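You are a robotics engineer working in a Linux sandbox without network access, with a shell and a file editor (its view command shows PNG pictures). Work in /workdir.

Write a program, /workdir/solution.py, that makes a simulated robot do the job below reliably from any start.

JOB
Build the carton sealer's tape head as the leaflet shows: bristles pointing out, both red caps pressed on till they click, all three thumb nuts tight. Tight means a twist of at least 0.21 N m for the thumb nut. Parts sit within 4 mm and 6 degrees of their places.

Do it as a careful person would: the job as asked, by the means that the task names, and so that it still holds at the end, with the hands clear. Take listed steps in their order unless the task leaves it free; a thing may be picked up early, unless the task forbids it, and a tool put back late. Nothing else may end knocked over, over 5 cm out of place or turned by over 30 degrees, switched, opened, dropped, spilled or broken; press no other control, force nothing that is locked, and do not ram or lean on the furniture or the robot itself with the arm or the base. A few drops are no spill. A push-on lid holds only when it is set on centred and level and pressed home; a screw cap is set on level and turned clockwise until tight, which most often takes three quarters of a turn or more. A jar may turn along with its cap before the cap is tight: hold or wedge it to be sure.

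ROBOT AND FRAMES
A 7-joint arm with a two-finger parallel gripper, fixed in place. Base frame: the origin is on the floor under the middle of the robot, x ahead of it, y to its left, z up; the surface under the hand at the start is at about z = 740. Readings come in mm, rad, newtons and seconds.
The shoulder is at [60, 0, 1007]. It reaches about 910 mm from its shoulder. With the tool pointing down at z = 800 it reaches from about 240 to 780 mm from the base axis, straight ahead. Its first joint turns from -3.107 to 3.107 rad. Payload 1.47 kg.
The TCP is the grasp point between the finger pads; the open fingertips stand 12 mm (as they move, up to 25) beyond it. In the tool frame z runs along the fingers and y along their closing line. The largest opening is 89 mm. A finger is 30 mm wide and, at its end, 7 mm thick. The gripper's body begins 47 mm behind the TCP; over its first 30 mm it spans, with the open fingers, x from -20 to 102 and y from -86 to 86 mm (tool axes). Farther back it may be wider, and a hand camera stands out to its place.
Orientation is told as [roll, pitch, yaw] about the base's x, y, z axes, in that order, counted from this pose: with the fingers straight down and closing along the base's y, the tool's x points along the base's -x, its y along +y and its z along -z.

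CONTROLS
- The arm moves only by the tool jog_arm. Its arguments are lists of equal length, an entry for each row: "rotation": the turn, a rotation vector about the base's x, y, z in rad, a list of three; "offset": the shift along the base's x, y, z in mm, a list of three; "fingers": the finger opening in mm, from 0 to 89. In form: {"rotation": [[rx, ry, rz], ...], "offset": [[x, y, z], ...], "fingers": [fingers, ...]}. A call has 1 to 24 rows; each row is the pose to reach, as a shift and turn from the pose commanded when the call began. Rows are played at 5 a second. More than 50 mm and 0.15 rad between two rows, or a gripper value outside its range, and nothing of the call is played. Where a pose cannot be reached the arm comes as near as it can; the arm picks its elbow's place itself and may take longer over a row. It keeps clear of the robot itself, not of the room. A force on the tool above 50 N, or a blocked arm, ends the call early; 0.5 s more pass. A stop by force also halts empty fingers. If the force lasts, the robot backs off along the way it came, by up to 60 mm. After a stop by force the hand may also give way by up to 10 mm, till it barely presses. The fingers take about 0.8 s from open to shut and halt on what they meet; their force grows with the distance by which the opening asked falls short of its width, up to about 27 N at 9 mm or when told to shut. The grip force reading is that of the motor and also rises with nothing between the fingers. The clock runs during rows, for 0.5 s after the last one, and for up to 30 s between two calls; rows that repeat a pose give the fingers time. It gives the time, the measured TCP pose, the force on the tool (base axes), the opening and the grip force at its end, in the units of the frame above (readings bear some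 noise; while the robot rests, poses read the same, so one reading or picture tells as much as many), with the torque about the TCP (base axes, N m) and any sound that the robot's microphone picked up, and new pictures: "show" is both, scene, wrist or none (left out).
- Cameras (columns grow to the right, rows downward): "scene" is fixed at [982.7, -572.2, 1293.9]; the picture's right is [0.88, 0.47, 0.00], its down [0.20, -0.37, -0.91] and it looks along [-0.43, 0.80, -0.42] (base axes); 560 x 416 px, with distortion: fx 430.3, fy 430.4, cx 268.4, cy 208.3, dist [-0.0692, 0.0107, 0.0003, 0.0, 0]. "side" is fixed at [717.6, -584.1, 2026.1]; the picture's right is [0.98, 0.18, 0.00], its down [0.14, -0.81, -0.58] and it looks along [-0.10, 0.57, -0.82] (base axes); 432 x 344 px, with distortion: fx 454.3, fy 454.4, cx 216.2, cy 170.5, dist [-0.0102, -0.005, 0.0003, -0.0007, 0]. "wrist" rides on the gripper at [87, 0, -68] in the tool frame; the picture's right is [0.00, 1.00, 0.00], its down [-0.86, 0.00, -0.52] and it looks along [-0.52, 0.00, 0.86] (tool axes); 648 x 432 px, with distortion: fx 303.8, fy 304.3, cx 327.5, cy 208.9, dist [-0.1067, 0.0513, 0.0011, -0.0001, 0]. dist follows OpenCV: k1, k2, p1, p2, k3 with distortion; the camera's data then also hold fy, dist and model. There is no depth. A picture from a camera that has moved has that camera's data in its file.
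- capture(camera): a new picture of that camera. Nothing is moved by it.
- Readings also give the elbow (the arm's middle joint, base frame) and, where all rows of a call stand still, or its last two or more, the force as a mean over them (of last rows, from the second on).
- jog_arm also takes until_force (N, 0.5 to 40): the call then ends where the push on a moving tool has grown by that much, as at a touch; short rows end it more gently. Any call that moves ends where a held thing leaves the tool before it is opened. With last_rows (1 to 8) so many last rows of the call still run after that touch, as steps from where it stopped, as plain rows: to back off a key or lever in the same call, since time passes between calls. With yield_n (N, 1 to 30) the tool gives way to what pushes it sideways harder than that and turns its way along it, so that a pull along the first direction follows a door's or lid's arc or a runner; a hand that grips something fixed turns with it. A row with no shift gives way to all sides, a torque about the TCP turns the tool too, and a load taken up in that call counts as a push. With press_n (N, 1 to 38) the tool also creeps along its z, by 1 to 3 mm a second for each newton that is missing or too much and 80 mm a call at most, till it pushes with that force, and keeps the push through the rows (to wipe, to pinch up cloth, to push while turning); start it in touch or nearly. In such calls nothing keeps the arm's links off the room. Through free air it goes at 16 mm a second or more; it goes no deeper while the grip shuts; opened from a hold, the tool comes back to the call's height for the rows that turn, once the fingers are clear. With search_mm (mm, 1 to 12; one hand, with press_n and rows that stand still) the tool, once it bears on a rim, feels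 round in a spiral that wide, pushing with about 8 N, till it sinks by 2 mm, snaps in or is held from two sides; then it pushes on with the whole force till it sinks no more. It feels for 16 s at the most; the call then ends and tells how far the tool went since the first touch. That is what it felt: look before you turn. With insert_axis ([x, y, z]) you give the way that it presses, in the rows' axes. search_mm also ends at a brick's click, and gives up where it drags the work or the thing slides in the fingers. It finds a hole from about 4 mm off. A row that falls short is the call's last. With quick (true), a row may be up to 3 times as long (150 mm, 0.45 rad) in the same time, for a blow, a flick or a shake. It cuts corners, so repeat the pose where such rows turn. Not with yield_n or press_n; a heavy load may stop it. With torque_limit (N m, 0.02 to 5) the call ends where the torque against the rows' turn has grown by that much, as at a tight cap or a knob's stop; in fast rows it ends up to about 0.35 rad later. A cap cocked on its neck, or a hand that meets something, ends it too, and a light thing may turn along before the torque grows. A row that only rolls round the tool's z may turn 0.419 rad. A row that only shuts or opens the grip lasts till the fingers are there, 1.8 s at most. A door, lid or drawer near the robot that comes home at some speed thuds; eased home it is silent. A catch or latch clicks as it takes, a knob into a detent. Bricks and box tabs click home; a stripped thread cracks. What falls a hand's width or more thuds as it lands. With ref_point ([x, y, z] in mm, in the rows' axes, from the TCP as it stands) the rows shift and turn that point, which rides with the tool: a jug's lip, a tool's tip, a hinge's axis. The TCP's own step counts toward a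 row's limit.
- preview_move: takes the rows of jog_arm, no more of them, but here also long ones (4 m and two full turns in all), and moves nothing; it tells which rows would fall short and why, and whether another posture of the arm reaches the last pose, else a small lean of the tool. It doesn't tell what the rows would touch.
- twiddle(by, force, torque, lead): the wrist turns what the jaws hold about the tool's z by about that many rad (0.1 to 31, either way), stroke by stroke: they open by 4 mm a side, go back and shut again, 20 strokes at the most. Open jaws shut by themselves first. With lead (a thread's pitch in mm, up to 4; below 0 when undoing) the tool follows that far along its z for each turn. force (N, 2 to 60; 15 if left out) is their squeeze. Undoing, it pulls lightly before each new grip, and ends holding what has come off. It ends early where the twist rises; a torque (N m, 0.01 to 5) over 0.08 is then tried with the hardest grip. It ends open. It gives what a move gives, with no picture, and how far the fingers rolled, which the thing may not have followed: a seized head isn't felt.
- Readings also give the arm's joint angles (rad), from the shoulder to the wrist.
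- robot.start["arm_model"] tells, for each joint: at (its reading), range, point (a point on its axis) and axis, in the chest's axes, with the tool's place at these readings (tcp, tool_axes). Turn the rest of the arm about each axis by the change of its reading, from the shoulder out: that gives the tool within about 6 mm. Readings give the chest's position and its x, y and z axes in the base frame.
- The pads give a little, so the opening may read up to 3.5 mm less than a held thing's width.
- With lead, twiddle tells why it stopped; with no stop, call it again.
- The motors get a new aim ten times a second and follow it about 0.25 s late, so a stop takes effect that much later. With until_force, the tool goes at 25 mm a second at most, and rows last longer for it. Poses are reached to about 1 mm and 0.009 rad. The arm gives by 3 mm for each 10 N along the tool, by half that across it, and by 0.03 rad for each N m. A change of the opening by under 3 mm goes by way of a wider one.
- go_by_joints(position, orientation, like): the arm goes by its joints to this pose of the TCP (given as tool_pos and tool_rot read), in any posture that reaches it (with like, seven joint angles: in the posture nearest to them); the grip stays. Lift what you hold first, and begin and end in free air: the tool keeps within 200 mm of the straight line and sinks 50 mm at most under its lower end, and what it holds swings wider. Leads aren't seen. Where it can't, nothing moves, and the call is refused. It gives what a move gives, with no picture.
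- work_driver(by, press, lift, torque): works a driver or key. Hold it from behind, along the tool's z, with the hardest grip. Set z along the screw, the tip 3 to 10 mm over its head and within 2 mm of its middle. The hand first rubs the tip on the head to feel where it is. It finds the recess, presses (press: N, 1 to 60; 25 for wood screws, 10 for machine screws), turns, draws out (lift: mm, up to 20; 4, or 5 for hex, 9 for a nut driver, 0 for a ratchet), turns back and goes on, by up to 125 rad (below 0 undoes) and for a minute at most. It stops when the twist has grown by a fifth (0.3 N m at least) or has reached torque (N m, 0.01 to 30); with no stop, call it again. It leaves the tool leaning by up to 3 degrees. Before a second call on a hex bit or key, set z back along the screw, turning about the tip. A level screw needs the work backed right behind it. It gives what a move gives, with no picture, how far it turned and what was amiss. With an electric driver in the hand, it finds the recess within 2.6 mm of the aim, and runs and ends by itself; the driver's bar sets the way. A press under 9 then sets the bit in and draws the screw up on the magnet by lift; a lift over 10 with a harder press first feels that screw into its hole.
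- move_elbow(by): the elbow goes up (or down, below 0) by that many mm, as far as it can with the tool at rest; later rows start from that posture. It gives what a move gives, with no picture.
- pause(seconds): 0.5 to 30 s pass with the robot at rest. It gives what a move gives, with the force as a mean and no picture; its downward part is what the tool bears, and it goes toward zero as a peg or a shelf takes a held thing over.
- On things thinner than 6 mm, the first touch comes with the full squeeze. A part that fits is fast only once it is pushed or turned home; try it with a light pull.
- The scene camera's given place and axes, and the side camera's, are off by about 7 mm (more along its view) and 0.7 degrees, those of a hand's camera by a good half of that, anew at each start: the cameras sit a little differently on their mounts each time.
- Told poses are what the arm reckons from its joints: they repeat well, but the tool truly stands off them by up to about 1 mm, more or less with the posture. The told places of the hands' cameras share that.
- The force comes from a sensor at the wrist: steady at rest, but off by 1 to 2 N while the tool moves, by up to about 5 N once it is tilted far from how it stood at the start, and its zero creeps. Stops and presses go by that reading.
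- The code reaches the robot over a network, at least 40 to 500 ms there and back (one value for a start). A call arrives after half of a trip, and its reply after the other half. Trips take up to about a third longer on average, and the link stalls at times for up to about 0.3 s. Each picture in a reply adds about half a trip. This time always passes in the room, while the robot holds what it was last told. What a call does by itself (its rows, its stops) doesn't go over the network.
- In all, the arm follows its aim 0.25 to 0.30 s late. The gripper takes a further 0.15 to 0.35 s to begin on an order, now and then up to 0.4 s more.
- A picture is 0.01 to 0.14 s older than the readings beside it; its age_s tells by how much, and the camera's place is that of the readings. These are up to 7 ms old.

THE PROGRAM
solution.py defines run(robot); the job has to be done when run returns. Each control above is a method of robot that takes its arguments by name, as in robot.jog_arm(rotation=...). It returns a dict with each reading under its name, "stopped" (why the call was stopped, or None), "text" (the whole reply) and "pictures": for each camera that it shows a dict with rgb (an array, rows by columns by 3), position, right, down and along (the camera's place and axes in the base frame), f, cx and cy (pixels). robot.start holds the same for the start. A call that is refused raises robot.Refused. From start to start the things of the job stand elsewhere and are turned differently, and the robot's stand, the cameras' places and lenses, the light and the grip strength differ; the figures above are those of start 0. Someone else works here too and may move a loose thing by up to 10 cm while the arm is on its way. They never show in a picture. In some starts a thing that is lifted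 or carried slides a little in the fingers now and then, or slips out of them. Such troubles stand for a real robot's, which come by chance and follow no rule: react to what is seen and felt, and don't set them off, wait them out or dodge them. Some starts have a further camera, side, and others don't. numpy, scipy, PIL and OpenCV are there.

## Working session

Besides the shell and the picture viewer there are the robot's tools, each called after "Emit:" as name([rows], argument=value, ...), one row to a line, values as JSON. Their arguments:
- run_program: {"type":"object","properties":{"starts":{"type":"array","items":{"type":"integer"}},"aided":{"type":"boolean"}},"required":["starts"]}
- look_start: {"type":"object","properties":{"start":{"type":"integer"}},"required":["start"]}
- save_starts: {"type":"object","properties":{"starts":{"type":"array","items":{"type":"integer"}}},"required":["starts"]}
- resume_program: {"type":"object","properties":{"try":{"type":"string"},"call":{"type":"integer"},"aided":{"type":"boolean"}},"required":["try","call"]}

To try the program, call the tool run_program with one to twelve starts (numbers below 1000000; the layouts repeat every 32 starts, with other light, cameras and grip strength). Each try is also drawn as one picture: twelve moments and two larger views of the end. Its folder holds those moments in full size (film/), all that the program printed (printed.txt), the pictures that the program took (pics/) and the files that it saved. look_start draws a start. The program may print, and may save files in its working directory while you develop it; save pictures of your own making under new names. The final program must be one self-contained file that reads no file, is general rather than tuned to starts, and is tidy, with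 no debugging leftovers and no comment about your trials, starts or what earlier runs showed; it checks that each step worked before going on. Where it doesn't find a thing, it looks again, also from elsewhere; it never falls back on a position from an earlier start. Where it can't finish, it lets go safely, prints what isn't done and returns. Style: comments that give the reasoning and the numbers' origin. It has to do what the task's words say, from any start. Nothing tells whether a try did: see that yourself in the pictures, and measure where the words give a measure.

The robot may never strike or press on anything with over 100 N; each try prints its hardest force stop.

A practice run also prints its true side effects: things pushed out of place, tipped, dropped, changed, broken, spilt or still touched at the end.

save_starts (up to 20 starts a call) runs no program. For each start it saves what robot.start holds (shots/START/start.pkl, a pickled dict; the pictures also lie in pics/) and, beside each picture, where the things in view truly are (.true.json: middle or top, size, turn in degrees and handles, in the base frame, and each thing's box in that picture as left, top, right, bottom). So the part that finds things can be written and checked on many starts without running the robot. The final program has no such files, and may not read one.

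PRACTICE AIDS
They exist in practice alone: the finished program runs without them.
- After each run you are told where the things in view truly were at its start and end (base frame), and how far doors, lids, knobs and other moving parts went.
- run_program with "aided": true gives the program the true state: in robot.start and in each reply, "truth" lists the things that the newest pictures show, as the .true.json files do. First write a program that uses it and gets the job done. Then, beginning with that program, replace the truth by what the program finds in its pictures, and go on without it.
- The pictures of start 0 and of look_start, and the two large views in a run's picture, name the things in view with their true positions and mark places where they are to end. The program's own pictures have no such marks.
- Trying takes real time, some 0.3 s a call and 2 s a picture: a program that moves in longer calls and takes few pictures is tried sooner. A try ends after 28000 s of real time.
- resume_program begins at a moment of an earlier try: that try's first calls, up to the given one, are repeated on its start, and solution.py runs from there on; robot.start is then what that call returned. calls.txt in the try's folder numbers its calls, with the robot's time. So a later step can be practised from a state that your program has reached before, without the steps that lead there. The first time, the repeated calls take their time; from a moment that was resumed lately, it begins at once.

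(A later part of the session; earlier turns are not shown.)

```bash
cd /workdir && sed -n 1,400p solution.py
```

```text
"""Builds the carton sealer's tape head as its leaflet shows.

The wrist camera surveys the bench and is calibrated on the side plate. Every part has a small
solid model, which is placed roughly by its colour and then finely by its edges. The parts go on
in the leaflet's order, each in the same way: plan a grip that clears its neighbours at both
ends, look again from close by, take it, line it up in a picture that shows both it and the
head, feel it onto its pin, and look whether it sits. The caps are pressed till they click; the
nuts are run down and then tried with a measured twist. After any setback the hand is freed,
the bench is searched afresh and the step is begun again.
"""

import collections
import functools
import itertools

import cv2
import numpy as np
from numpy.linalg import inv
from scipy import ndimage
from scipy.optimize import least_squares
from scipy.spatial import ConvexHull
from scipy.spatial.transform import Rotation

# ----------------------------------------------------------------------------------------
# Poses: 4 x 4 matrices, mm and rad.
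# ----------------------------------------------------------------------------------------

BENCH = 740.0                           # height of the bench top, from the robot's data sheet
X, Y, Z = np.eye(3)
TOOL_DOWN = np.diag([-1.0, 1.0, -1.0])  # the tool's axes at roll = pitch = yaw = 0


def pose(shift=(0, 0, 0), turn=(0, 0, 0)):
    """Pose from a shift and a rotation (vector or matrix)."""
    T = np.eye(4)
    turn = np.asarray(turn, float)
    T[:3, :3] = turn if turn.ndim == 2 else cv2.Rodrigues(turn)[0]
    T[:3, 3] = shift
    return T


def apply(T, points):
    return np.asarray(points, float) @ T[:3, :3].T + T[:3, 3]


def rotvec(T):
    return Rotation.from_matrix(T[:3, :3]).as_rotvec()


def shifted(T, shift):
    return pose(shift) @ T


def nudged(T, twist):
    """T shifted by twist[:3] and turned about its own origin by twist[3:], in outer axes."""
    return pose(T[:3, 3] + twist[:3], pose(turn=twist[3:])[:3, :3] @ T[:3, :3])


def twist_between(A, B):
    """The twist with which nudged() takes A to B."""
    return np.r_[B[:3, 3] - A[:3, 3], rotvec(B[:3, :3] @ A[:3, :3].T)]


def norm(v):
    return float(np.linalg.norm(v))


def unit(v):
    return v / np.maximum(np.linalg.norm(v, axis=-1, keepdims=True), 1e-9)


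def heading(v):
    return float(np.arctan2(v[1], v[0]))


def lean(T):
    """Angle between a pose's z axis and the vertical."""
    return float(np.arccos(np.clip(T[2, 2], -1, 1)))


# ----------------------------------------------------------------------------------------
# Solids. Every thing is a few upright cylinders and convex prisms. The same solids give the
# outlines to look for, what hides what, and the clearance of the hand.
# ----------------------------------------------------------------------------------------

EDGE_STEP = 2.0  # mm between edge samples: about 4 px in a close picture


def line(a, b):
    """Samples of a straight edge as rows of point and tangent, kept off its corners."""
    a, b = np.asarray(a, float), np.asarray(b, float)
    count = int(np.clip(norm(b - a) / EDGE_STEP, 2, 60))
    t = np.linspace(0, 1, count + 2)[1:-1, None]
    return np.c_[a + t * (b - a), np.tile(unit(b - a), (count, 1))]


def circle(x, y, z, radius):
    t = np.linspace(0, 2 * np.pi, 4 * max(4, int(2.4 * radius / EDGE_STEP)), endpoint=False)
    cos, sin = np.cos(t), np.sin(t)
    return np.c_[x + radius * cos, y + radius * sin, z + 0 * t, -sin, cos, 0 * t]


def outline(corners, z):
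    return np.vstack([line((*a, z), (*b, z)) for a, b in zip(corners, np.roll(corners, -1, 0))])


def rectangle(x0, x1, y0, y1):
    return [(x0, y0), (x1, y0), (x1, y1), (x0, y1)]


def span_inside(start, rate):
    """Range of t in which start + rate * t <= 0 holds in every column."""
    t = -start / np.where(np.abs(rate) < 1e-9, 1e-9, rate)
    falling = rate <= -1e-9
    return np.where(falling, t, -np.inf).max(1), np.where(falling, np.inf, t).min(1)


class Block:
    """The convex hull of some points."""

    def __init__(self, points, colour=None):
        self.hull, self.colour = np.array(points, float), colour
        hull = ConvexHull(self.hull)
        faces = np.unique(hull.equations.round(6) + 0.0, axis=0)
        self.normals, self.levels, self.triangles = faces[:, :3], -faces[:, 3], self.hull[hull.simplices]

    def distance(self, points):
        """Distance to the farthest face plane: exact off a face, too small off a corner."""
        return (points @ self.normals.T - self.levels).max(1)

    def crossing(self, eye, rays, grow):
        return span_inside(self.normals @ eye - self.levels - grow, rays @ self.normals.T)

    def skin(self, step):
        """Points all over the surface, about a step apart."""
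        points = []
        for a, b, c in self.triangles:
            u, v = np.meshgrid(*[np.linspace(0, 1, int(2 * norm(end - a) / step) + 2) for end in (b, c)])
            points.append(a + np.c_[u[u + v <= 1], v[u + v <= 1]] @ [b - a, c - a])
        points = np.vstack([self.hull] + points)
        return points[np.unique((points / step).round().astype(int), axis=0, return_index=True)[1]]


class Prism(Block):
    def __init__(self, corners, z0, z1, colour):
        super().__init__([(*c, z) for z in (z0, z1) for c in corners], colour)
        self.corners, self.z0, self.z1 = np.array(corners, float), z0, z1

    def edges(self):
        uprights = [line((*c, self.z0), (*c, self.z1)) for c in self.corners]
        return np.vstack([outline(self.corners, self.z0), outline(self.corners, self.z1)] + uprights)


class Cylinder:
    def __init__(self, x, y, radius, z0, z1, colour):
        self.centre, self.radius = np.array([x, y], float), radius
        self.z0, self.z1, self.colour = z0, z1, colour
        self.rims = np.vstack([circle(x, y, z, radius) for z in (z0, z1)])
        self.hull = self.rims[:, :3]

    def distance(self, points):
        beside = np.linalg.norm(points[:, :2] - self.centre, axis=1) - self.radius
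        return np.max([beside, self.z0 - points[:, 2], points[:, 2] - self.z1], axis=0)

    def crossing(self, eye, rays, grow):
        enter, leave = span_inside(np.array([eye[2] - self.z1, self.z0 - eye[2]]) - grow, rays[:, 2:] * [1, -1])
        off = eye[:2] - self.centre
        a, b = (rays[:, :2] ** 2).sum(1) + 1e-9, rays[:, :2] @ off
        root = np.sqrt(np.maximum(b * b - a * (off @ off - (self.radius + grow) ** 2), 0))
        return np.maximum(enter, (-b - root) / a), np.minimum(leave, (-b + root) / a)

    def skin(self, step):
        heights = np.linspace(self.z0, self.z1, int((self.z1 - self.z0) / step) + 2)
        return np.vstack([circle(*self.centre, z, self.radius)[::2, :3] for z in heights])

    def contour(self, eye):
        """Its outline as the eye sees it. The rims count only where they are part of that, as
        elsewhere their chamfers show two edges. Of a bare pin only the flanks count."""
        off, rims = eye[:2] - self.centre, self.rims
        mantle_shows = (rims[:, :2] - self.centre) @ off > self.radius ** 2
        end_shows = np.where(rims[:, 2] == self.z1, eye[2] > self.z1, eye[2] < self.z0)
        edges = [rims[(mantle_shows != end_shows) & (self.colour is not None)]]
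        if norm(off) > 1.5 * self.radius:
            for angle in heading(off) + np.arccos(self.radius / norm(off)) * np.array([-1, 1]):
                foot = self.centre + self.radius * np.array([np.cos(angle), np.sin(angle)])
                edges.append(line((*foot, self.z0), (*foot, self.z1)))
        return np.vstack(edges)


def box(x0, x1, y0, y1, z0, z1, colour=None):
    return Prism(rectangle(x0, x1, y0, y1), z0, z1, colour)


def surface_samples(solids, count, dice):
    """Random points on the solids' surfaces, evenly spread, and the normals there."""
    hulls = [ConvexHull(solid.hull) for solid in solids]
    triangles = np.vstack([hull.points[hull.simplices] for hull in hulls])
    areas = np.linalg.norm(np.cross(triangles[:, 1] - triangles[:, 0], triangles[:, 2] - triangles[:, 0]), axis=1)
    picks = dice.choice(len(areas), count, p=areas / areas.sum())
    points = np.einsum("ni,nij->nj", dice.dirichlet((1, 1, 1), count), triangles[picks])
    return points, np.vstack([hull.equations[:, :3] for hull in hulls])[picks]


def hidden_by(solids, T, eye, points, grow):
    """Which points lie behind the solids at pose T, these being grown by so many mm."""
    back = inv(T)
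    eye, points = apply(back, eye), apply(back, points)
    hidden = np.zeros(len(points), bool)
    for solid in solids:
        enter, leave = solid.crossing(eye, points - eye, grow)
        hidden |= np.maximum(enter, 0) < np.minimum(leave, 1)
    return hidden


# ----------------------------------------------------------------------------------------
# The things on the bench. Their sizes were measured by fitting these models to close-up
# pictures, to about 0.2 mm. A thing's own frame has z up and its origin on its underside.
# ----------------------------------------------------------------------------------------

UNSEEN, MAT, PALE, BLACK, YELLOW, ORANGE, RED, BLUE, WOOD = range(9)


class Shape:
    """solids: its body. edges: those that show well, besides its cylinders' contours. colours:
    the colour classes that fill its outline. levels: the heights at which it may be laid out.
    tumbles: the turns that it can come to rest in after a fall, the handiest first. round_:
    alike from all sides of its z axis. flips: other turns that leave it as it was."""

    def __init__(self, name, solids, edges, colours, levels=(0,), tumbles=(), round_=False, flips=()):
        self.name, self.solids, self.edges = name, solids, np.vstack([np.zeros((0, 6)), *edges])
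        self.colours, self.levels, self.round, self.flips = colours, levels, round_, [pose(), *flips]
        self.painted = [solid for solid in solids if solid.colour is not None]  # bare pins mirror any colour
        self.hull = np.vstack([solid.hull for solid in solids])
        self.middle = (self.hull.min(0) + self.hull.max(0)) / 2
        self.radius = np.linalg.norm(self.hull - self.middle, axis=1).max()
        self.height = self.hull[:, 2].max()
        self.bounds = box(*np.c_[self.hull.min(0), self.hull.max(0)].ravel())
        self.skin = np.vstack([solid.skin(2.5 if self.radius < 150 else 8.0) for solid in solids])
        self.rests = [pose()] + [grounded(self.hull, turn) for turn in tumbles]


def grounded(hull, turn):
    """The pose that turns a hull and puts its lowest point at z = 0."""
    return pose(-apply(pose(turn=turn), hull)[:, 2].min() * Z, turn)


def pin(x, y, radius, z0, top):
    """A pin's shank and the rim of its end face, inside a chamfer of about 0.3 radii."""
    return Cylinder(x, y, radius, z0, top - 0.3 * radius, None), circle(x, y, top, 0.7 * radius)


def tube(name, radius, height, bore, colours):
    """A roller or spacer, without its chamfers. It may stand on a peg of the board."""
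    body = Cylinder(0, 0, radius, 1.1, height - 0.55, colours[0])
    return Shape(name, [body], [circle(0, 0, 0, bore), circle(0, 0, height, bore)], colours,
                 (0, BOARD_HEIGHT), [np.pi / 2 * Y], True, [pose((height + 0.55) * Z, np.pi * X)])


DECK = 8.0                                           # top face of the side plate
STUDS = [(-110.0, 44.5), (110.0, 44.5), (0.0, -3.5)]
STUD_TOP, PIN_TOP, COLLAR_TOP = 88.5, 69.2, 14.0
STOP_PIN_TOP, BRUSH_PIN_TOP = 19.2, 38.2
ARM_THICKNESS, LINK_PIN_TOP, AXLE_TOP = 8.0, 24.0, 69.6
LINK_PIN_X, AXLE_X = 54.1, 90.0                      # along a swing arm, from its hub
REST_HEIGHT = 16.0                                   # the wooden rests of link bar and cover plate
BOARD_HEIGHT = 9.0
COVER_LEVEL, COVER_TOP = DECK + 62, DECK + 66        # on the spacers
ARM_SPREAD = np.radians(35)                          # as the stop pins set it


def side_plate():
    deck = Prism([(-125, 61.5), (-125, -23.5), (-85, -61.5), (85, -61.5), (125, -23.5), (125, 61.5)], 0, DECK, PALE)
    pins = [pin(x, y, 3.9, DECK, STUD_TOP) for x, y in STUDS]
    pins += [pin(x, 41.5, 3.9, COLLAR_TOP, PIN_TOP) for x in (-72, 0, 72)]
    for side in (-1, 1):
        pins += [pin(42 * side, 10.5, 4.9, DECK, PIN_TOP), pin(59.2 * side, -14.1, 2.4, DECK, STOP_PIN_TOP),
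                 pin(12 * side, -51.5, 2.6, DECK, BRUSH_PIN_TOP)]
    shanks, ends = zip(*pins)
    return Shape("side plate", [deck, *shanks], [outline(deck.corners, DECK), *ends], [PALE])


def swing_arm():
    bar, hub = box(-12, 102, -12, 12, 0, ARM_THICKNESS, YELLOW), Cylinder(0, 0, 11, ARM_THICKNESS, 60, YELLOW)
    shanks, ends = zip(pin(LINK_PIN_X, 0, 2.5, ARM_THICKNESS, LINK_PIN_TOP),
                       pin(AXLE_X, 0, 3.9, ARM_THICKNESS, AXLE_TOP))
    edges = [bar.edges(), circle(0, 0, 60.8, 5.6), circle(30, 0, ARM_THICKNESS, 3.6), *ends]
    return Shape("swing arm", [bar, hub, *shanks], edges, [YELLOW], tumbles=[1.59 * X, -1.59 * X])


def link_bar():
    bar = box(-82, 82, -7.9, 7.9, 0, 6.8, BLACK)
    # Its long edges fit however far it is shifted along them, so they must not outvote its ends and holes.
    lengthwise = np.abs(bar.edges()[:, 3]) > 0.5
    edges = [bar.edges()[~lengthwise], bar.edges()[lengthwise][::4]]
    edges += [circle(x, 0, z, 3.5) for x in (-73, 73) for z in (0, 6.8)]
    flips = [pose(turn=np.pi * Z), pose(6.8 * Z, np.pi * X), pose(6.8 * Z, np.pi * Y)]
    return Shape("link bar", [bar], edges, [BLACK], (REST_HEIGHT, 0), flips=flips)


def tape_brush():
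    block = box(-21.9, 21.9, -7, 7, 0, 60, BLUE)
    bristles = Prism([(-7.1, -27.2), (7.1, -27.2), (6.3, -7), (-6.3, -7)], 6, 54, BLACK)
    edges = [block.edges(), bristles.edges()] + [circle(x, 0, z, 3.5) for x in (-12, 12) for z in (0, 60)]
    # It can lie on its back or side, and it can lie or stand propped on its bristles.
    tumbles = [rotvec(pose(turn=-np.pi / 2 * X) @ pose(turn=np.radians(roll) * Z)) for roll in (0, 90, 127.5)]
    tumbles.append(0.24 * X)
    return Shape("tape brush", [block, bristles], edges, [BLUE], tumbles=tumbles, flips=[pose(60 * Z, np.pi * Y)])


def cover_plate():
    solids = [box(-125, 125, -23.5, 61.5, 0, 3.9, PALE), box(-32, 32, -61.5, -23.5, 0, 3.9, PALE),
              Cylinder(0, 47.5, 6.8, 3.9, 15, BLACK), Cylinder(0, 47.5, 10.8, 15, 30.2, BLACK)]
    rim = [(-125, 61.5), (-125, -23.5), (-32, -23.5), (-32, -61.5), (32, -61.5), (32, -23.5), (125, -23.5), (125, 61.5)]
    edges = [outline(rim, 3.9), circle(-80, 4.5, 3.9, 18.9), circle(80, 4.5, 3.9, 18.9)]
    edges += [circle(x, y, 3.9, 4.7) for x, y in STUDS]
    return Shape("cover plate", solids, edges, [PALE, YELLOW], (0, REST_HEIGHT))


def retaining_cap():
    dome = Block(np.vstack([circle(0, 0, z, radius)[::2, :3] for z, radius in ((13.5, 7.5), (16.4, 3))]), RED)
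    return Shape("red cap", [Cylinder(0, 0, 8.95, 0.5, 13.5, RED), dome], [circle(0, 0, 0, 4.8)], [RED, ORANGE],
                 tumbles=[np.pi / 2 * Y, np.pi * Y], round_=True)


def thumb_nut():
    disc, boss = Cylinder(0, 0, 14.4, 5, 14.75, YELLOW), Cylinder(0, 0, 7.6, 0, 5, YELLOW)
    return Shape("thumb nut", [disc, boss], [circle(0, 0, z, 4.9) for z in (0, 15)],
                 [YELLOW], tumbles=[np.pi / 2 * Y, np.pi * Y], round_=True)


def leaflet():
    """A board 420 mm wide that leans back at 60 degrees, with the stand behind it."""
    corners = [(-210, 0, 5), (210, 0, 5), (210, 151, 265), (-210, 151, 265)]
    wedge = Block(corners + [(-210, 151, 5), (210, 151, 5)], PALE)
    return Shape("leaflet", [wedge], [line(corners[i - 1], corners[i]) for i in range(4)], [PALE, WOOD])


def parts_bin():
    """An open bin whose front is lower than its sides."""
    body = Block([(x, y, z) for x in (-68, 68) for y, z in [(0, 0), (0, 65), (45, 122), (215, 122), (215, 0)]], BLUE)
    return Shape("bin", [body], [outline(rectangle(-68, 68, 0, 215), 0)], [BLUE])


def peg_board():
    pegs = [Cylinder(x, y, 3.3, BOARD_HEIGHT, 33, WOOD) for x in (-93, -31, 31, 93) for y in (-35, 35)]
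    board = box(-120, 120, -62, 62, 0, BOARD_HEIGHT, WOOD)
    return Shape("peg board", [board, *pegs], [outline(board.corners, BOARD_HEIGHT)], [WOOD])


PLATE, ARM, LINK, BRUSH, COVER = side_plate(), swing_arm(), link_bar(), tape_brush(), cover_plate()
CAP, NUT, LEAFLET, BIN, BOARD = retaining_cap(), thumb_nut(), leaflet(), parts_bin(), peg_board()
RUBBER = tube("orange roller", 17.85, 50, 9.05, [ORANGE, RED])
GUIDE = tube("white roller", 11.0, 54, 4.8, [PALE])
BRASS = tube("brass roller", 12.65, 54, 4.9, [YELLOW])
SPACER = tube("black spacer", 8.8, 62, 4.9, [BLACK])
TUBES = [RUBBER, GUIDE, BRASS, SPACER]


class Thing:
    """One thing on the bench, with its pose in the base frame."""

    def __init__(self, shape, T):
        self.shape, self.T, self.mounted = shape, T, False
        self.tried = []  # the tool poses from which the hand has reached for it

    @property
    def middle(self):
        return apply(self.T, self.shape.middle)


# ----------------------------------------------------------------------------------------
# The hand, in the tool frame.
# ----------------------------------------------------------------------------------------

OPEN = 89.0
CAMERA_PLACE = (87, 0, -68)  # roughly, from the data sheet; it looks back at the fingertips


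def tip_z(opening):
    """How far the fingertips stand beyond the TCP: they swing on 55 mm links, which gives
    the data sheet's 12 mm when open and 25 mm at most."""
    return 11.6 - 42.0 + np.sqrt(55.0 ** 2 - (35.5 - (OPEN - opening) / 2) ** 2)


@functools.lru_cache(maxsize=None)
def finger_solids(opening):
    """Each finger: a pad 7 mm thick with a narrower rib behind it that runs up into the
    linkage. Rows: half width, distance out from the pad's face, height above the tip."""
    pad = [(15.5, 0, 0), (15.5, 7.3, 0), (15.5, 0, 39), (15.5, 7.3, 39)]
    rib = [(15.5, 7.3, 1), (7.5, 13.5, 6), (7.5, 32, 58), (7.5, 42, 88), (15, 17, 46), (15, 4, 46), (15, 4, 88)]
    tip = tip_z(opening)
    return [Block([(x * half, side * (opening / 2 + out), tip - up) for half, out, up in rows for x in (-1, 1)])
            for rows in (pad, rib) for side in (-1, 1)]


# Behind the fingers, from the data sheet and the scene camera's pictures: the gripper's body,
# the camera on its stalk, the tab opposite, and the wrist.
BODY = [Block([(x * wide, y * 52, z) for wide, z in ((20, -47), (40, -150)) for x in (-1, 1) for y in (-1, 1)]),
        box(30, 112, -16, 16, -135, -64), box(-60, -30, -8, 8, -128, -86), box(-46, 46, -46, 46, -295, -150)]
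PALM = box(-20, 22, -56, 56, -77, -45)  # the body's front, 2 mm too large: it can show at a picture's foot
```

```bash
cd /workdir && sed -n 400,780p solution.py
```

```text
PALM = box(-20, 22, -56, 56, -77, -45)  # the body's front, 2 mm too large: it can show at a picture's foot


# ----------------------------------------------------------------------------------------
# Pictures. Only the wrist camera resolves the half millimetre that the fits need.
# ----------------------------------------------------------------------------------------

MAT_TINT = np.array([0.76, 1.0, 0.87])  # colour of the bench's mat beside neutral grey


class View:
    """One wrist picture. T: the camera's true pose. hand: the tool's."""

    def __init__(self, picture, opening, camera):
        self.rgb = np.asarray(picture["rgb"], np.float32)
        self.size = np.array(self.rgb.shape[1::-1])
        self.focal = np.array([picture["f"], picture.get("fy", picture["f"])])
        self.centre = np.array([picture["cx"], picture["cy"]])
        self.dist = np.asarray(picture.get("dist", np.zeros(5)), float)
        axes = np.array([picture["right"], picture["down"], picture["along"]]).T
        self.told = pose(picture["position"], Rotation.from_matrix(axes).as_matrix())
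        self.fingers, self.camera = finger_solids(round(opening)) + [PALM], camera

    @property
    def T(self):
        return self.told @ self.camera.error

    @property
    def hand(self):
        return self.told @ inv(self.camera.mount)

    def project(self, points):
        """Pixels of base-frame points; those far outside the picture stay far outside."""
        local = apply(inv(self.T), points)
        xy = local[..., :2] / np.maximum(local[..., 2:], 1.0)
        xy /= np.maximum(np.linalg.norm(xy, axis=-1, keepdims=True) / 20, 1)
        r2 = np.minimum((xy ** 2).sum(-1, keepdims=True), 2.0)
        k1, k2, p1, p2, k3 = self.dist
        skew = 2 * xy @ np.array([[p2], [p1]])
        return (xy * (1 + r2 * (k1 + r2 * (k2 + r2 * k3)) + skew) + r2 * [p2, p1]) * self.focal + self.centre

    def inside(self, pixels, margin):
        return ((pixels > margin) & (pixels < self.size - 1 - margin)).all(-1)

    def shows(self, points):
        return self.inside(self.project(points), 0).any()

    def silhouette(self, solids, T, grow=0):
        mask = np.zeros(self.rgb.shape[:2], np.uint8)
        for solid in solids:
            fill_hull(mask, self.project(apply(T, solid.hull)), 1)
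        return grown(mask, grow) > 0

    def colours(self):
        """The colour class of each pixel. The mat sets the white balance and the brightness."""
        rgb = cv2.GaussianBlur(self.rgb, (0, 0), 0.8) * self.camera.balance.astype(np.float32)
        hue, saturation, value = cv2.split(cv2.cvtColor(rgb, cv2.COLOR_RGB2HSV))
        red, green, blue = cv2.split(rgb + 2)
        mat = (green > 1.12 * red) & (green > 0.95 * blue) & (hue > 85)
        value = value / (np.median(value[mat]) if mat.mean() > 0.03 else self.camera.mat_level)
        return np.select(
            [(saturation > 0.42) & (hue > 195) & (hue < 250) & (value > 0.2),
             (saturation > 0.55) & ((hue < 6) | (hue > 330)) & (value > 0.25),
             (saturation > 0.62) & (hue < 20) & (value > 0.25),
             (saturation > 0.62) & (hue > 34) & (hue < 85) & (value > 0.2),
             (saturation > 0.30) & (hue > 42) & (hue < 85) & (value > 0.35),
             (saturation > 0.28) & (hue > 15) & (hue <= 42) & (value > 0.35),
             (saturation > 0.30) & ((hue <= 15) | (hue > 330)) & (value > 0.6),
             mat & (value > 0.5),
             value < 0.68],
            [BLUE, RED, ORANGE, YELLOW, YELLOW, WOOD, RED, MAT, BLACK], PALE).astype(np.uint8)

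    def colours_past_fingers(self):
        return np.where(self.silhouette(self.fingers, self.hand, self.camera.finger_margin), UNSEEN, self.colours)

    def visible_edges(self, thing, others):
        """The thing's edge samples that nothing hides: points, pixels and normals in the picture."""
        eye = self.T[:3, 3]
        own_eye = apply(inv(thing.T), eye)
        solids = thing.shape.solids
        edges = np.vstack([thing.shape.edges] + [s.contour(own_eye) for s in solids if isinstance(s, Cylinder)])
        points, ahead = apply(thing.T, edges[:, :3]), apply(thing.T, edges[:, :3] + 0.1 * edges[:, 3:])
        # An edge seen end-on gives fewer samples, or they would all vote for the same few pixels.
        broadside = np.linalg.norm(np.cross(edges[:, 3:], unit(edges[:, :3] - own_eye)), axis=1)
        keep = np.diff(np.cumsum(np.minimum(2 * broadside, 1)).astype(int), prepend=0) > 0
        keep &= self.inside(self.project(points), 6)
        screens = [(solids, thing.T, -0.15), (self.fingers, self.hand, 0.8)]
        screens += [(other.shape.solids, other.T, 0.7) for other in others if may_hide(other, thing, eye)]
        for screen, T, grow in screens:
            keep[keep] = ~hidden_by(screen, T, eye, points[keep], grow)
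        pixels = self.project(points[keep])
        return points[keep], pixels, unit(self.project(ahead[keep]) - pixels)[:, ::-1] * [1, -1]

    def find_edges(self, pixels, normals, reach):
        """For each sample, the offset along its normal to the likeliest colour step within
        reach, and how steep that step is (levels per pixel)."""
        offsets = np.arange(-reach - 1.5, reach + 1.51, 0.5)
        across = pixels[:, None] + offsets[:, None] * normals[:, None]
        along = (normals[:, ::-1] * [1, -1])[:, None]
        profile = sum(cv2.remap(self.rgb, (across + k * along).astype(np.float32), None, cv2.INTER_CUBIC,
                                borderMode=cv2.BORDER_REPLICATE) for k in (-1, 0, 1)) / 3
        slope = np.linalg.norm(profile[:, 4:] - profile[:, :-4], axis=2) / 2
        before, here, after = slope[:, :-2], slope[:, 1:-1], slope[:, 2:]
        offsets = offsets[3:-3]
        merit = ((here >= before) & (here > after)) * np.sqrt(here) * np.exp(-(offsets / reach) ** 2)
        best = np.arange(len(pixels)), merit.argmax(1)
        a, b, c, found = before[best], here[best], after[best], merit[best] > 0
        return offsets[best[1]] + found * 0.25 * (a - c) / np.minimum(a - 2 * b + c, -1e-6), found * b


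class Camera:
    """What is learnt about the wrist camera. mount: its told pose in the tool frame. error: its
    true pose in the frame of the told one."""

    def __init__(self):
        self.mount, self.error = pose(CAMERA_PLACE), pose()
        self.finger_margin = 20  # px: 6 mm of error in the mount, seen from 90 mm
        self.balance, self.mat_level = np.ones(3), 100.0

    def learn_mount(self, mounts):
        """Averages some readings of the mount, each of which is rounded by up to 1 mm."""
        self.mount = nudged(mounts[0], np.mean([twist_between(mounts[0], mount) for mount in mounts], axis=0))

    def learn_colours(self, views):
        pixels = np.vstack([cv2.blur(view.rgb, (5, 5))[::4, ::4].reshape(-1, 3) for view in views])
        red, green, blue = pixels.T
        mat = np.median(pixels[(2 * green > 1.15 * (red + blue)) & (green > 1.05 * red) & (green > 40)], axis=0)
        self.balance, self.mat_level = MAT_TINT * mat[1] / mat, mat[1]


def fill_hull(image, pixels, value):
    cv2.fillConvexPoly(image, cv2.convexHull(np.round(pixels * 8).astype(np.int32)), value, shift=3)


def grown(mask, by):
    return cv2.dilate(mask.astype(np.uint8), cv2.getStructuringElement(cv2.MORPH_ELLIPSE, (2 * by + 1,) * 2))


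def may_hide(screen, thing, eye):
    """Whether the spheres round two things overlap as the eye sees them."""
    a, b = screen.middle - eye, thing.middle - eye
    spread = sum(np.arcsin(min(1, t.shape.radius / norm(d))) for t, d in ((screen, a), (thing, b)))
    return screen is not thing and np.arccos(np.clip(unit(a) @ unit(b), -1, 1)) < spread


# ----------------------------------------------------------------------------------------
# Fine poses: a model's edges are pulled onto the picture's edges by least squares.
# ----------------------------------------------------------------------------------------

FEW_EDGES = 25    # fewer samples than this can fit by chance
EDGE_NOISE = 1.0  # px; five times one sample's scatter, as neighbouring samples err together


def edge_equations(view, thing, others, reach):
    """Weighted offsets of the edges in one view, their derivatives by the thing's twist, and
    for each sample whether a clear edge lies within a pixel of it."""
    points, pixels, normals = view.visible_edges(thing, others)
    if len(points) < 4:
        return np.zeros((0, 6)), np.zeros(0), np.zeros(0, bool)
    offset, slope = view.find_edges(pixels, normals, reach)
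    weight = np.sqrt((slope > 3) * np.minimum(slope / 15, 1) / (1 + (4 * offset / reach) ** 2)) / EDGE_NOISE
    by_shift = np.stack([((view.project(points + 0.01 * e) - pixels) * normals).sum(1) / 0.01 for e in np.eye(3)], 1)
    jacobian = np.c_[by_shift, np.cross(points - thing.T[:3, 3], by_shift)]
    return jacobian * weight[:, None], offset * weight, (slope > 3) & (np.abs(offset) < 1)


def fit(thing, views, others, doubt, axes=np.eye(3), reaches=(6, 4, 2.5, 2, 2)):
    """Refines thing.T. doubt: how far it may be off at the outset, along and about the given
    axes. Returns the share of the edge samples that were found."""
    first, turn = thing.T, np.kron(np.eye(2), axes)
    prior = turn @ np.diag(1 / np.square(doubt)) @ turn.T
    found = np.zeros(0)
    for reach in reaches if views else ():
        equations = [edge_equations(view, thing, others, reach) for view in views]
        J, offsets, found = (np.concatenate(rows) for rows in zip(*equations))
        step = np.linalg.solve(J.T @ J + prior, J.T @ offsets - prior @ twist_between(first, thing.T))
        thing.T = nudged(thing.T, step)
    return found.sum() / max(len(found), FEW_EDGES)


def locate(thing, views, others, doubt, **options):
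    """As fit(), but the link bar is tried at several places along its length, since its long
    edges give no pull that way."""
    first, results = thing.T, []
    for shift in (0, -5, 5, -10, 10, -15, 15) if thing.shape is LINK else (0,):
        thing.T = first @ pose(shift * X)
        score = fit(thing, views, others, doubt, **options)
        results.append((score - 0.003 * abs(shift), score, thing.T))
    _, score, thing.T = max(results, key=lambda result: result[0])
    return score


def slide(thing, view, others, span, axes=(X, Y), toll=0.0):
    """Shifts the thing by up to span along two axes to where its edges meet the most contrast.
    That brings it within the few pixels from which fit() finds its way. toll: the share of
    contrast that each mm of shift has to gain."""
    points, _, normals = view.visible_edges(thing, others)
    if len(points) < 4:
        return
    step = 2.5 * norm(thing.middle - view.T[:3, 3]) / view.focal[0]  # 2.5 px
    steps = step * np.arange(-int(span / step), int(span / step) + 1)
    shifts = (steps[:, None, None] * axes[0] + steps[None, :, None] * axes[1]).reshape(-1, 3)
    every = 1 + len(points) // 300
    pixels, normals = view.project(points[::every] + shifts[:, None]).astype(np.float32), normals[::every]
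    smooth = cv2.GaussianBlur(view.rgb, (0, 0), 1.0)
    ahead, behind = (cv2.remap(smooth, pixels + np.float32(k * normals), None, cv2.INTER_LINEAR,
                               borderMode=cv2.BORDER_REPLICATE) for k in (1.5, -1.5))
    contrast = np.sqrt(np.minimum(np.linalg.norm(ahead - behind, axis=2), 40)).mean(1)
    thing.T = shifted(thing.T, shifts[(contrast * (1 - toll * np.linalg.norm(shifts, axis=1))).argmax()])


def calibrate(camera, plate, views):
    """Finds the camera's error from views all round the side plate: once it is allowed for,
    they all show the plate in one place, flat on the bench. Returns whether they then do."""
    sightings = {}
    for view in views:
        best = 0.7
        for height in (0, -10, 10, -20, 20):  # the mount errs most along the view
            seen = Thing(PLATE, shifted(plate.T, height * Z))
            slide(seen, view, [], 26)  # twice the mount's error across, at three times its stated size
            score = fit(seen, [view], [], (10, 10, 10, 0.015, 0.015, 0.05), reaches=(12, 10, 8, 6, 4, 3, 2, 2, 2))
            if score > best:
                best, sightings[view] = score, inv(view.T) @ seen.T
    if len(sightings) < 3:
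        return False
    level = pose((*plate.T[:2, 3], BENCH), heading(plate.T[:, 0]) * Z)
    # A sighting scatters by 0.4 mm and 1.5 mrad from 200 mm away, and more from farther off.
    scatter = np.outer([norm(seen[:3, 3]) / 200 for seen in sightings.values()], [0.4] * 3 + [0.0015] * 3)
    stated = np.array([4, 4, 10] + [0.007] * 3)  # the mount's error by the data sheet

    def misfits(x):
        plate.T, camera.error = nudged(level, np.r_[x[:2], 0, 0, 0, x[2]]), pose(x[3:6], x[6:])
        return np.array([twist_between(plate.T, view.T @ seen) for view, seen in sightings.items()]) / scatter

    result = least_squares(lambda x: np.r_[misfits(x).ravel(), x[3:] / stated], np.zeros(9),
                           x_scale="jac", loss="soft_l1")
    camera.finger_margin = 4
    return (np.abs(misfits(result.x)[:, :3]).max(1) < 3).sum() > 0.7 * len(views)


# ----------------------------------------------------------------------------------------
# Rough poses: a model's silhouette is slid over the colour classes of several views.
# ----------------------------------------------------------------------------------------

SHOULDER = np.array([60.0, 0.0, 1007.0])  # from the data sheet
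CELL = 4.0                                # mm in the bench's map: a quarter of the narrowest part
MAP = np.stack(np.meshgrid(np.arange(-300, 1300, CELL), np.arange(-1100, 1100, CELL), indexing="ij"), -1)
MAP_RADIUS = np.linalg.norm(MAP - SHOULDER[:2], axis=2)
FIXTURES = [LEAFLET, BIN, BOARD]
# All that is to be found, the large things first, as they would pass for small ones of their
# colour. Shapes that look alike are in one group and compete for each patch.
INVENTORY = [[LEAFLET], [BIN], [PLATE, COVER], [BOARD], [ARM] * 2, [BRUSH], [LINK], [RUBBER] * 2 + [CAP] * 2,
             [BRASS] + [NUT] * 3, [GUIDE] * 2, [SPACER] * 3]
# Least rating of a find. A part in plain view rates 0.75 to 0.95, and a patch of glare up to 0.6.
# Less is asked of fixtures, whose models are rough, and of fallen parts, which may be half hidden.
FOUND, BARELY_FOUND = 0.66, 0.58
# Stages of the search for a fallen part, each about as much work: poses, rounds, surface points, mm a step.
SWARM = [(3000, 6, 40, 6), (800, 16, 60, 4), (200, 40, 120, 2.5), (50, 60, 240, 1)]


def cell_of(point):
    return tuple(np.clip(np.round((point[:2] - MAP[0, 0]) / CELL).astype(int), 0, np.array(MAP.shape[:2]) - 1))


class Search:
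    """Looks for things in some views. What is known is blanked out of them. fallen: the shapes
    that may lie any way up. props: points on all that these may lie on or lean against."""

    def __init__(self, views, known=(), fallen=(), props=None):
        self.views, self.known, self.fallen, self.props = views, [], fallen, props
        self.colours = [view.colours_past_fingers() for view in views]
        self.pixels = {}
        for thing in known:
            self.accept(thing)

    def accept(self, thing):
        """Blanks out a thing's own colours, and the black and pale of its bores, pins and glare."""
        self.known.append(thing)
        for view, colours in zip(self.views, self.colours):
            blank = view.silhouette(thing.shape.solids, thing.T, 8 if thing.shape is BIN else 2)
            if thing.shape is not LEAFLET:  # whose print has every colour
                blank[blank] = np.isin(colours[blank], thing.shape.colours + [BLACK, PALE] * (thing.shape is not BOARD))
            for colour in {shape.colours[0] for shape in self.fallen} & {BLACK, PALE}:
                if blank.any() and thing.shape not in FIXTURES:
                    blank &= ~standing_out(view, thing, colour)
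            colours[blank] = UNSEEN

    def share(self, classes, height, quorum=1):
        """Map of the share of the views, counted as quorum at least, that show one of these
        classes at that height; nan where none shows anything."""
        if height not in self.pixels:
            points = np.dstack([MAP[::5, ::5] + 2 * CELL, np.full(MAP[::5, ::5].shape[:2], BENCH + height)])
            self.pixels[height] = [cv2.resize(view.project(points).astype(np.float32), None, fx=5, fy=5)
                                   for view in self.views]
        seen = np.array([cv2.remap(c, p, None, cv2.INTER_NEAREST) for c, p in zip(self.colours, self.pixels[height])])
        count = (seen != UNSEEN).sum(0)
        return np.isin(np.arange(WOOD + 1), classes)[seen].sum(0) / np.where(count, np.maximum(count, quorum), np.nan)

    def bench(self):
        """Map of the bench top: the hull of the large stretches of mat."""
        labels, count = ndimage.label(ndimage.binary_opening(self.share([MAT], 0) > 0.5, iterations=3))
        sizes = np.bincount(labels.ravel())[1:]
        hull = np.zeros(labels.shape, np.uint8)
        if count:
            fill_hull(hull, np.argwhere(np.isin(labels, 1 + np.flatnonzero(sizes > 0.05 * sizes.max())))[:, ::-1], 1)
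        return hull > 0

    def spots(self, shape, region, levels):
        """Places in the region where there is enough of the shape's colour. Those come first on which
        several views agree and which have other colours round them, unlike the edge of the floor."""
        body, quorum = 7 if shape.height < 35 or shape.radius > 60 else 20, min(len(self.views), 3)
        share = np.max([np.nan_to_num(self.share(shape.colours[:1], level + body, quorum)) for level in levels], axis=0)
        width = np.ptp(shape.solids[0].hull[:, :2], axis=0).min() / CELL
        own = cv2.GaussianBlur(share * region, (0, 0), width / 4)
        round_about = cv2.blur(share, (int(4 * shape.radius / CELL),) * 2)
        merit, spots = (own > 0.25 / quorum) * own * (1 - round_about), []
        while merit.max() > 0 and len(spots) < 14:
            row, column = np.unravel_index(merit.argmax(), merit.shape)
            spots.append(MAP[row, column])
            cv2.circle(merit, (int(column), int(row)), int(max(0.8 * shape.radius, 20) / CELL), 0, -1)
        return spots

    def match(self, shape, rest, spot):
        """The best pose of a shape in one way of resting near a spot. Views and silhouettes
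        are thrown onto a level plane, where a shift of the thing shifts its silhouette."""
        cell = max(1.5, shape.radius / 22)
        level = BENCH + min(apply(rest, shape.solids[0].hull.mean(0))[2], rest[2, 3] + 40)
        half, play = int(1.5 * shape.radius / cell) + 3, int(0.9 * shape.radius / cell)
        steps = cell * np.arange(-half - play, half + play + 1)
        plane = np.stack(np.meshgrid(spot[0] + steps, spot[1] + steps, level), -1)[:, :, 0]
        core = plane[half:-half:play - 1, half:-half:play - 1]
        tiles = [(view.T[:3, 3], cv2.remap(colours, view.project(plane).astype(np.float32), None, cv2.INTER_NEAREST))
                 for view, colours in zip(self.views, self.colours) if view.shows(core)]
        tiles.sort(key=lambda tile: -np.isin(tile[1][half:-half, half:-half], shape.colours).sum())
        layers = [(eye, [np.isin(tile, c).astype(np.float32) for c in (shape.colours, [BLACK], range(1, WOOD + 1))])
                  for eye, tile in tiles[:4]]
        turns = 1 if shape.round and abs(rest[2, 2]) > 0.9 else 18 if shape in (*TUBES, LINK, BOARD) else 36
        best = (-np.inf, None)
        for yaw in np.radians(10) * np.arange(turns if layers else 0):
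            T = pose(turn=yaw * Z) @ rest
            T = shifted(T, np.r_[spot - apply(T, shape.middle)[:2], BENCH])
            gain = 0
            for eye, (own, black, seen) in layers:
                drawn = np.zeros((2 * half + 1,) * 2, np.uint8)
                for solid in shape.painted:
                    rays = apply(T, solid.hull) - eye
                    flat = eye[:2] + rays[:, :2] * (level - eye[2]) / np.minimum(rays[:, 2:], -20)
                    fill_hull(drawn, (flat - spot) / cell + half, 1 if solid.colour in shape.colours else 2)
                ring = grown(drawn > 0, 2) - (drawn > 0)
                for layer, template in ((own, 2.0 * (drawn == 1) + (drawn == 2) - 0.7 * ring),
                                        (black, 2.0 * (drawn == 2)), (seen, -1.0 * (drawn > 0))):
                    if template.any():
                        gain = gain + cv2.matchTemplate(layer, template.astype(np.float32), cv2.TM_CCORR)
            if np.ndim(gain) and gain.max() > best[0]:
                row, column = np.unravel_index(gain.argmax(), gain.shape)
                best = (gain.max(), shifted(T, (cell * (column - play), cell * (row - play), 0)))
        return best[1]

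    def tumbled(self, shape, spot):
        """The likeliest poses near a spot, any way up. A swarm of poses climbs, in ever finer steps,
        to where the shape covers the most of its own colours and the least of others."""
        centre, dice = np.r_[spot, BENCH + 30], np.random.default_rng(0)
        layers = [(view, (2 * np.isin(colours, shape.colours) - (colours != UNSEEN)).astype(np.float32))
                  for view, colours in zip(self.views, self.colours) if view.shows(centre)]
        layers = sorted(layers, key=lambda layer: norm(layer[0].T[:3, 3] - centre))[:4]
        points, normals = surface_samples([s for s in shape.painted if s.colour in shape.colours], 240, dice)
        points -= shape.middle

        def sample(view, image, places):
            return cv2.remap(image, view.project(places).astype(np.float32), None, cv2.INTER_LINEAR)

        # Each pose begins with a point of its surface where the views agree best.
        seeds = np.r_[spot, BENCH] + dice.uniform((-30, -30, 0), (30, 30, 110), (SWARM[0][0], 30, 3))
        votes = sum((sample(view, image, seeds) for view, image in layers), np.zeros(seeds.shape[:2]))
        turns = Rotation.random(len(seeds), dice).as_matrix()
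        seeds = seeds[np.arange(len(seeds)), votes.argmax(1)]
        middles = seeds - np.einsum("nij,nj->ni", turns, dice.choice(points, len(seeds)))
        for count, rounds, samples, stride in SWARM:
            stride *= max(1, shape.radius / 45)
            blurred = [(view, cv2.GaussianBlur(image, (0, 0), 0.6 * stride)) for view, image in layers]
```

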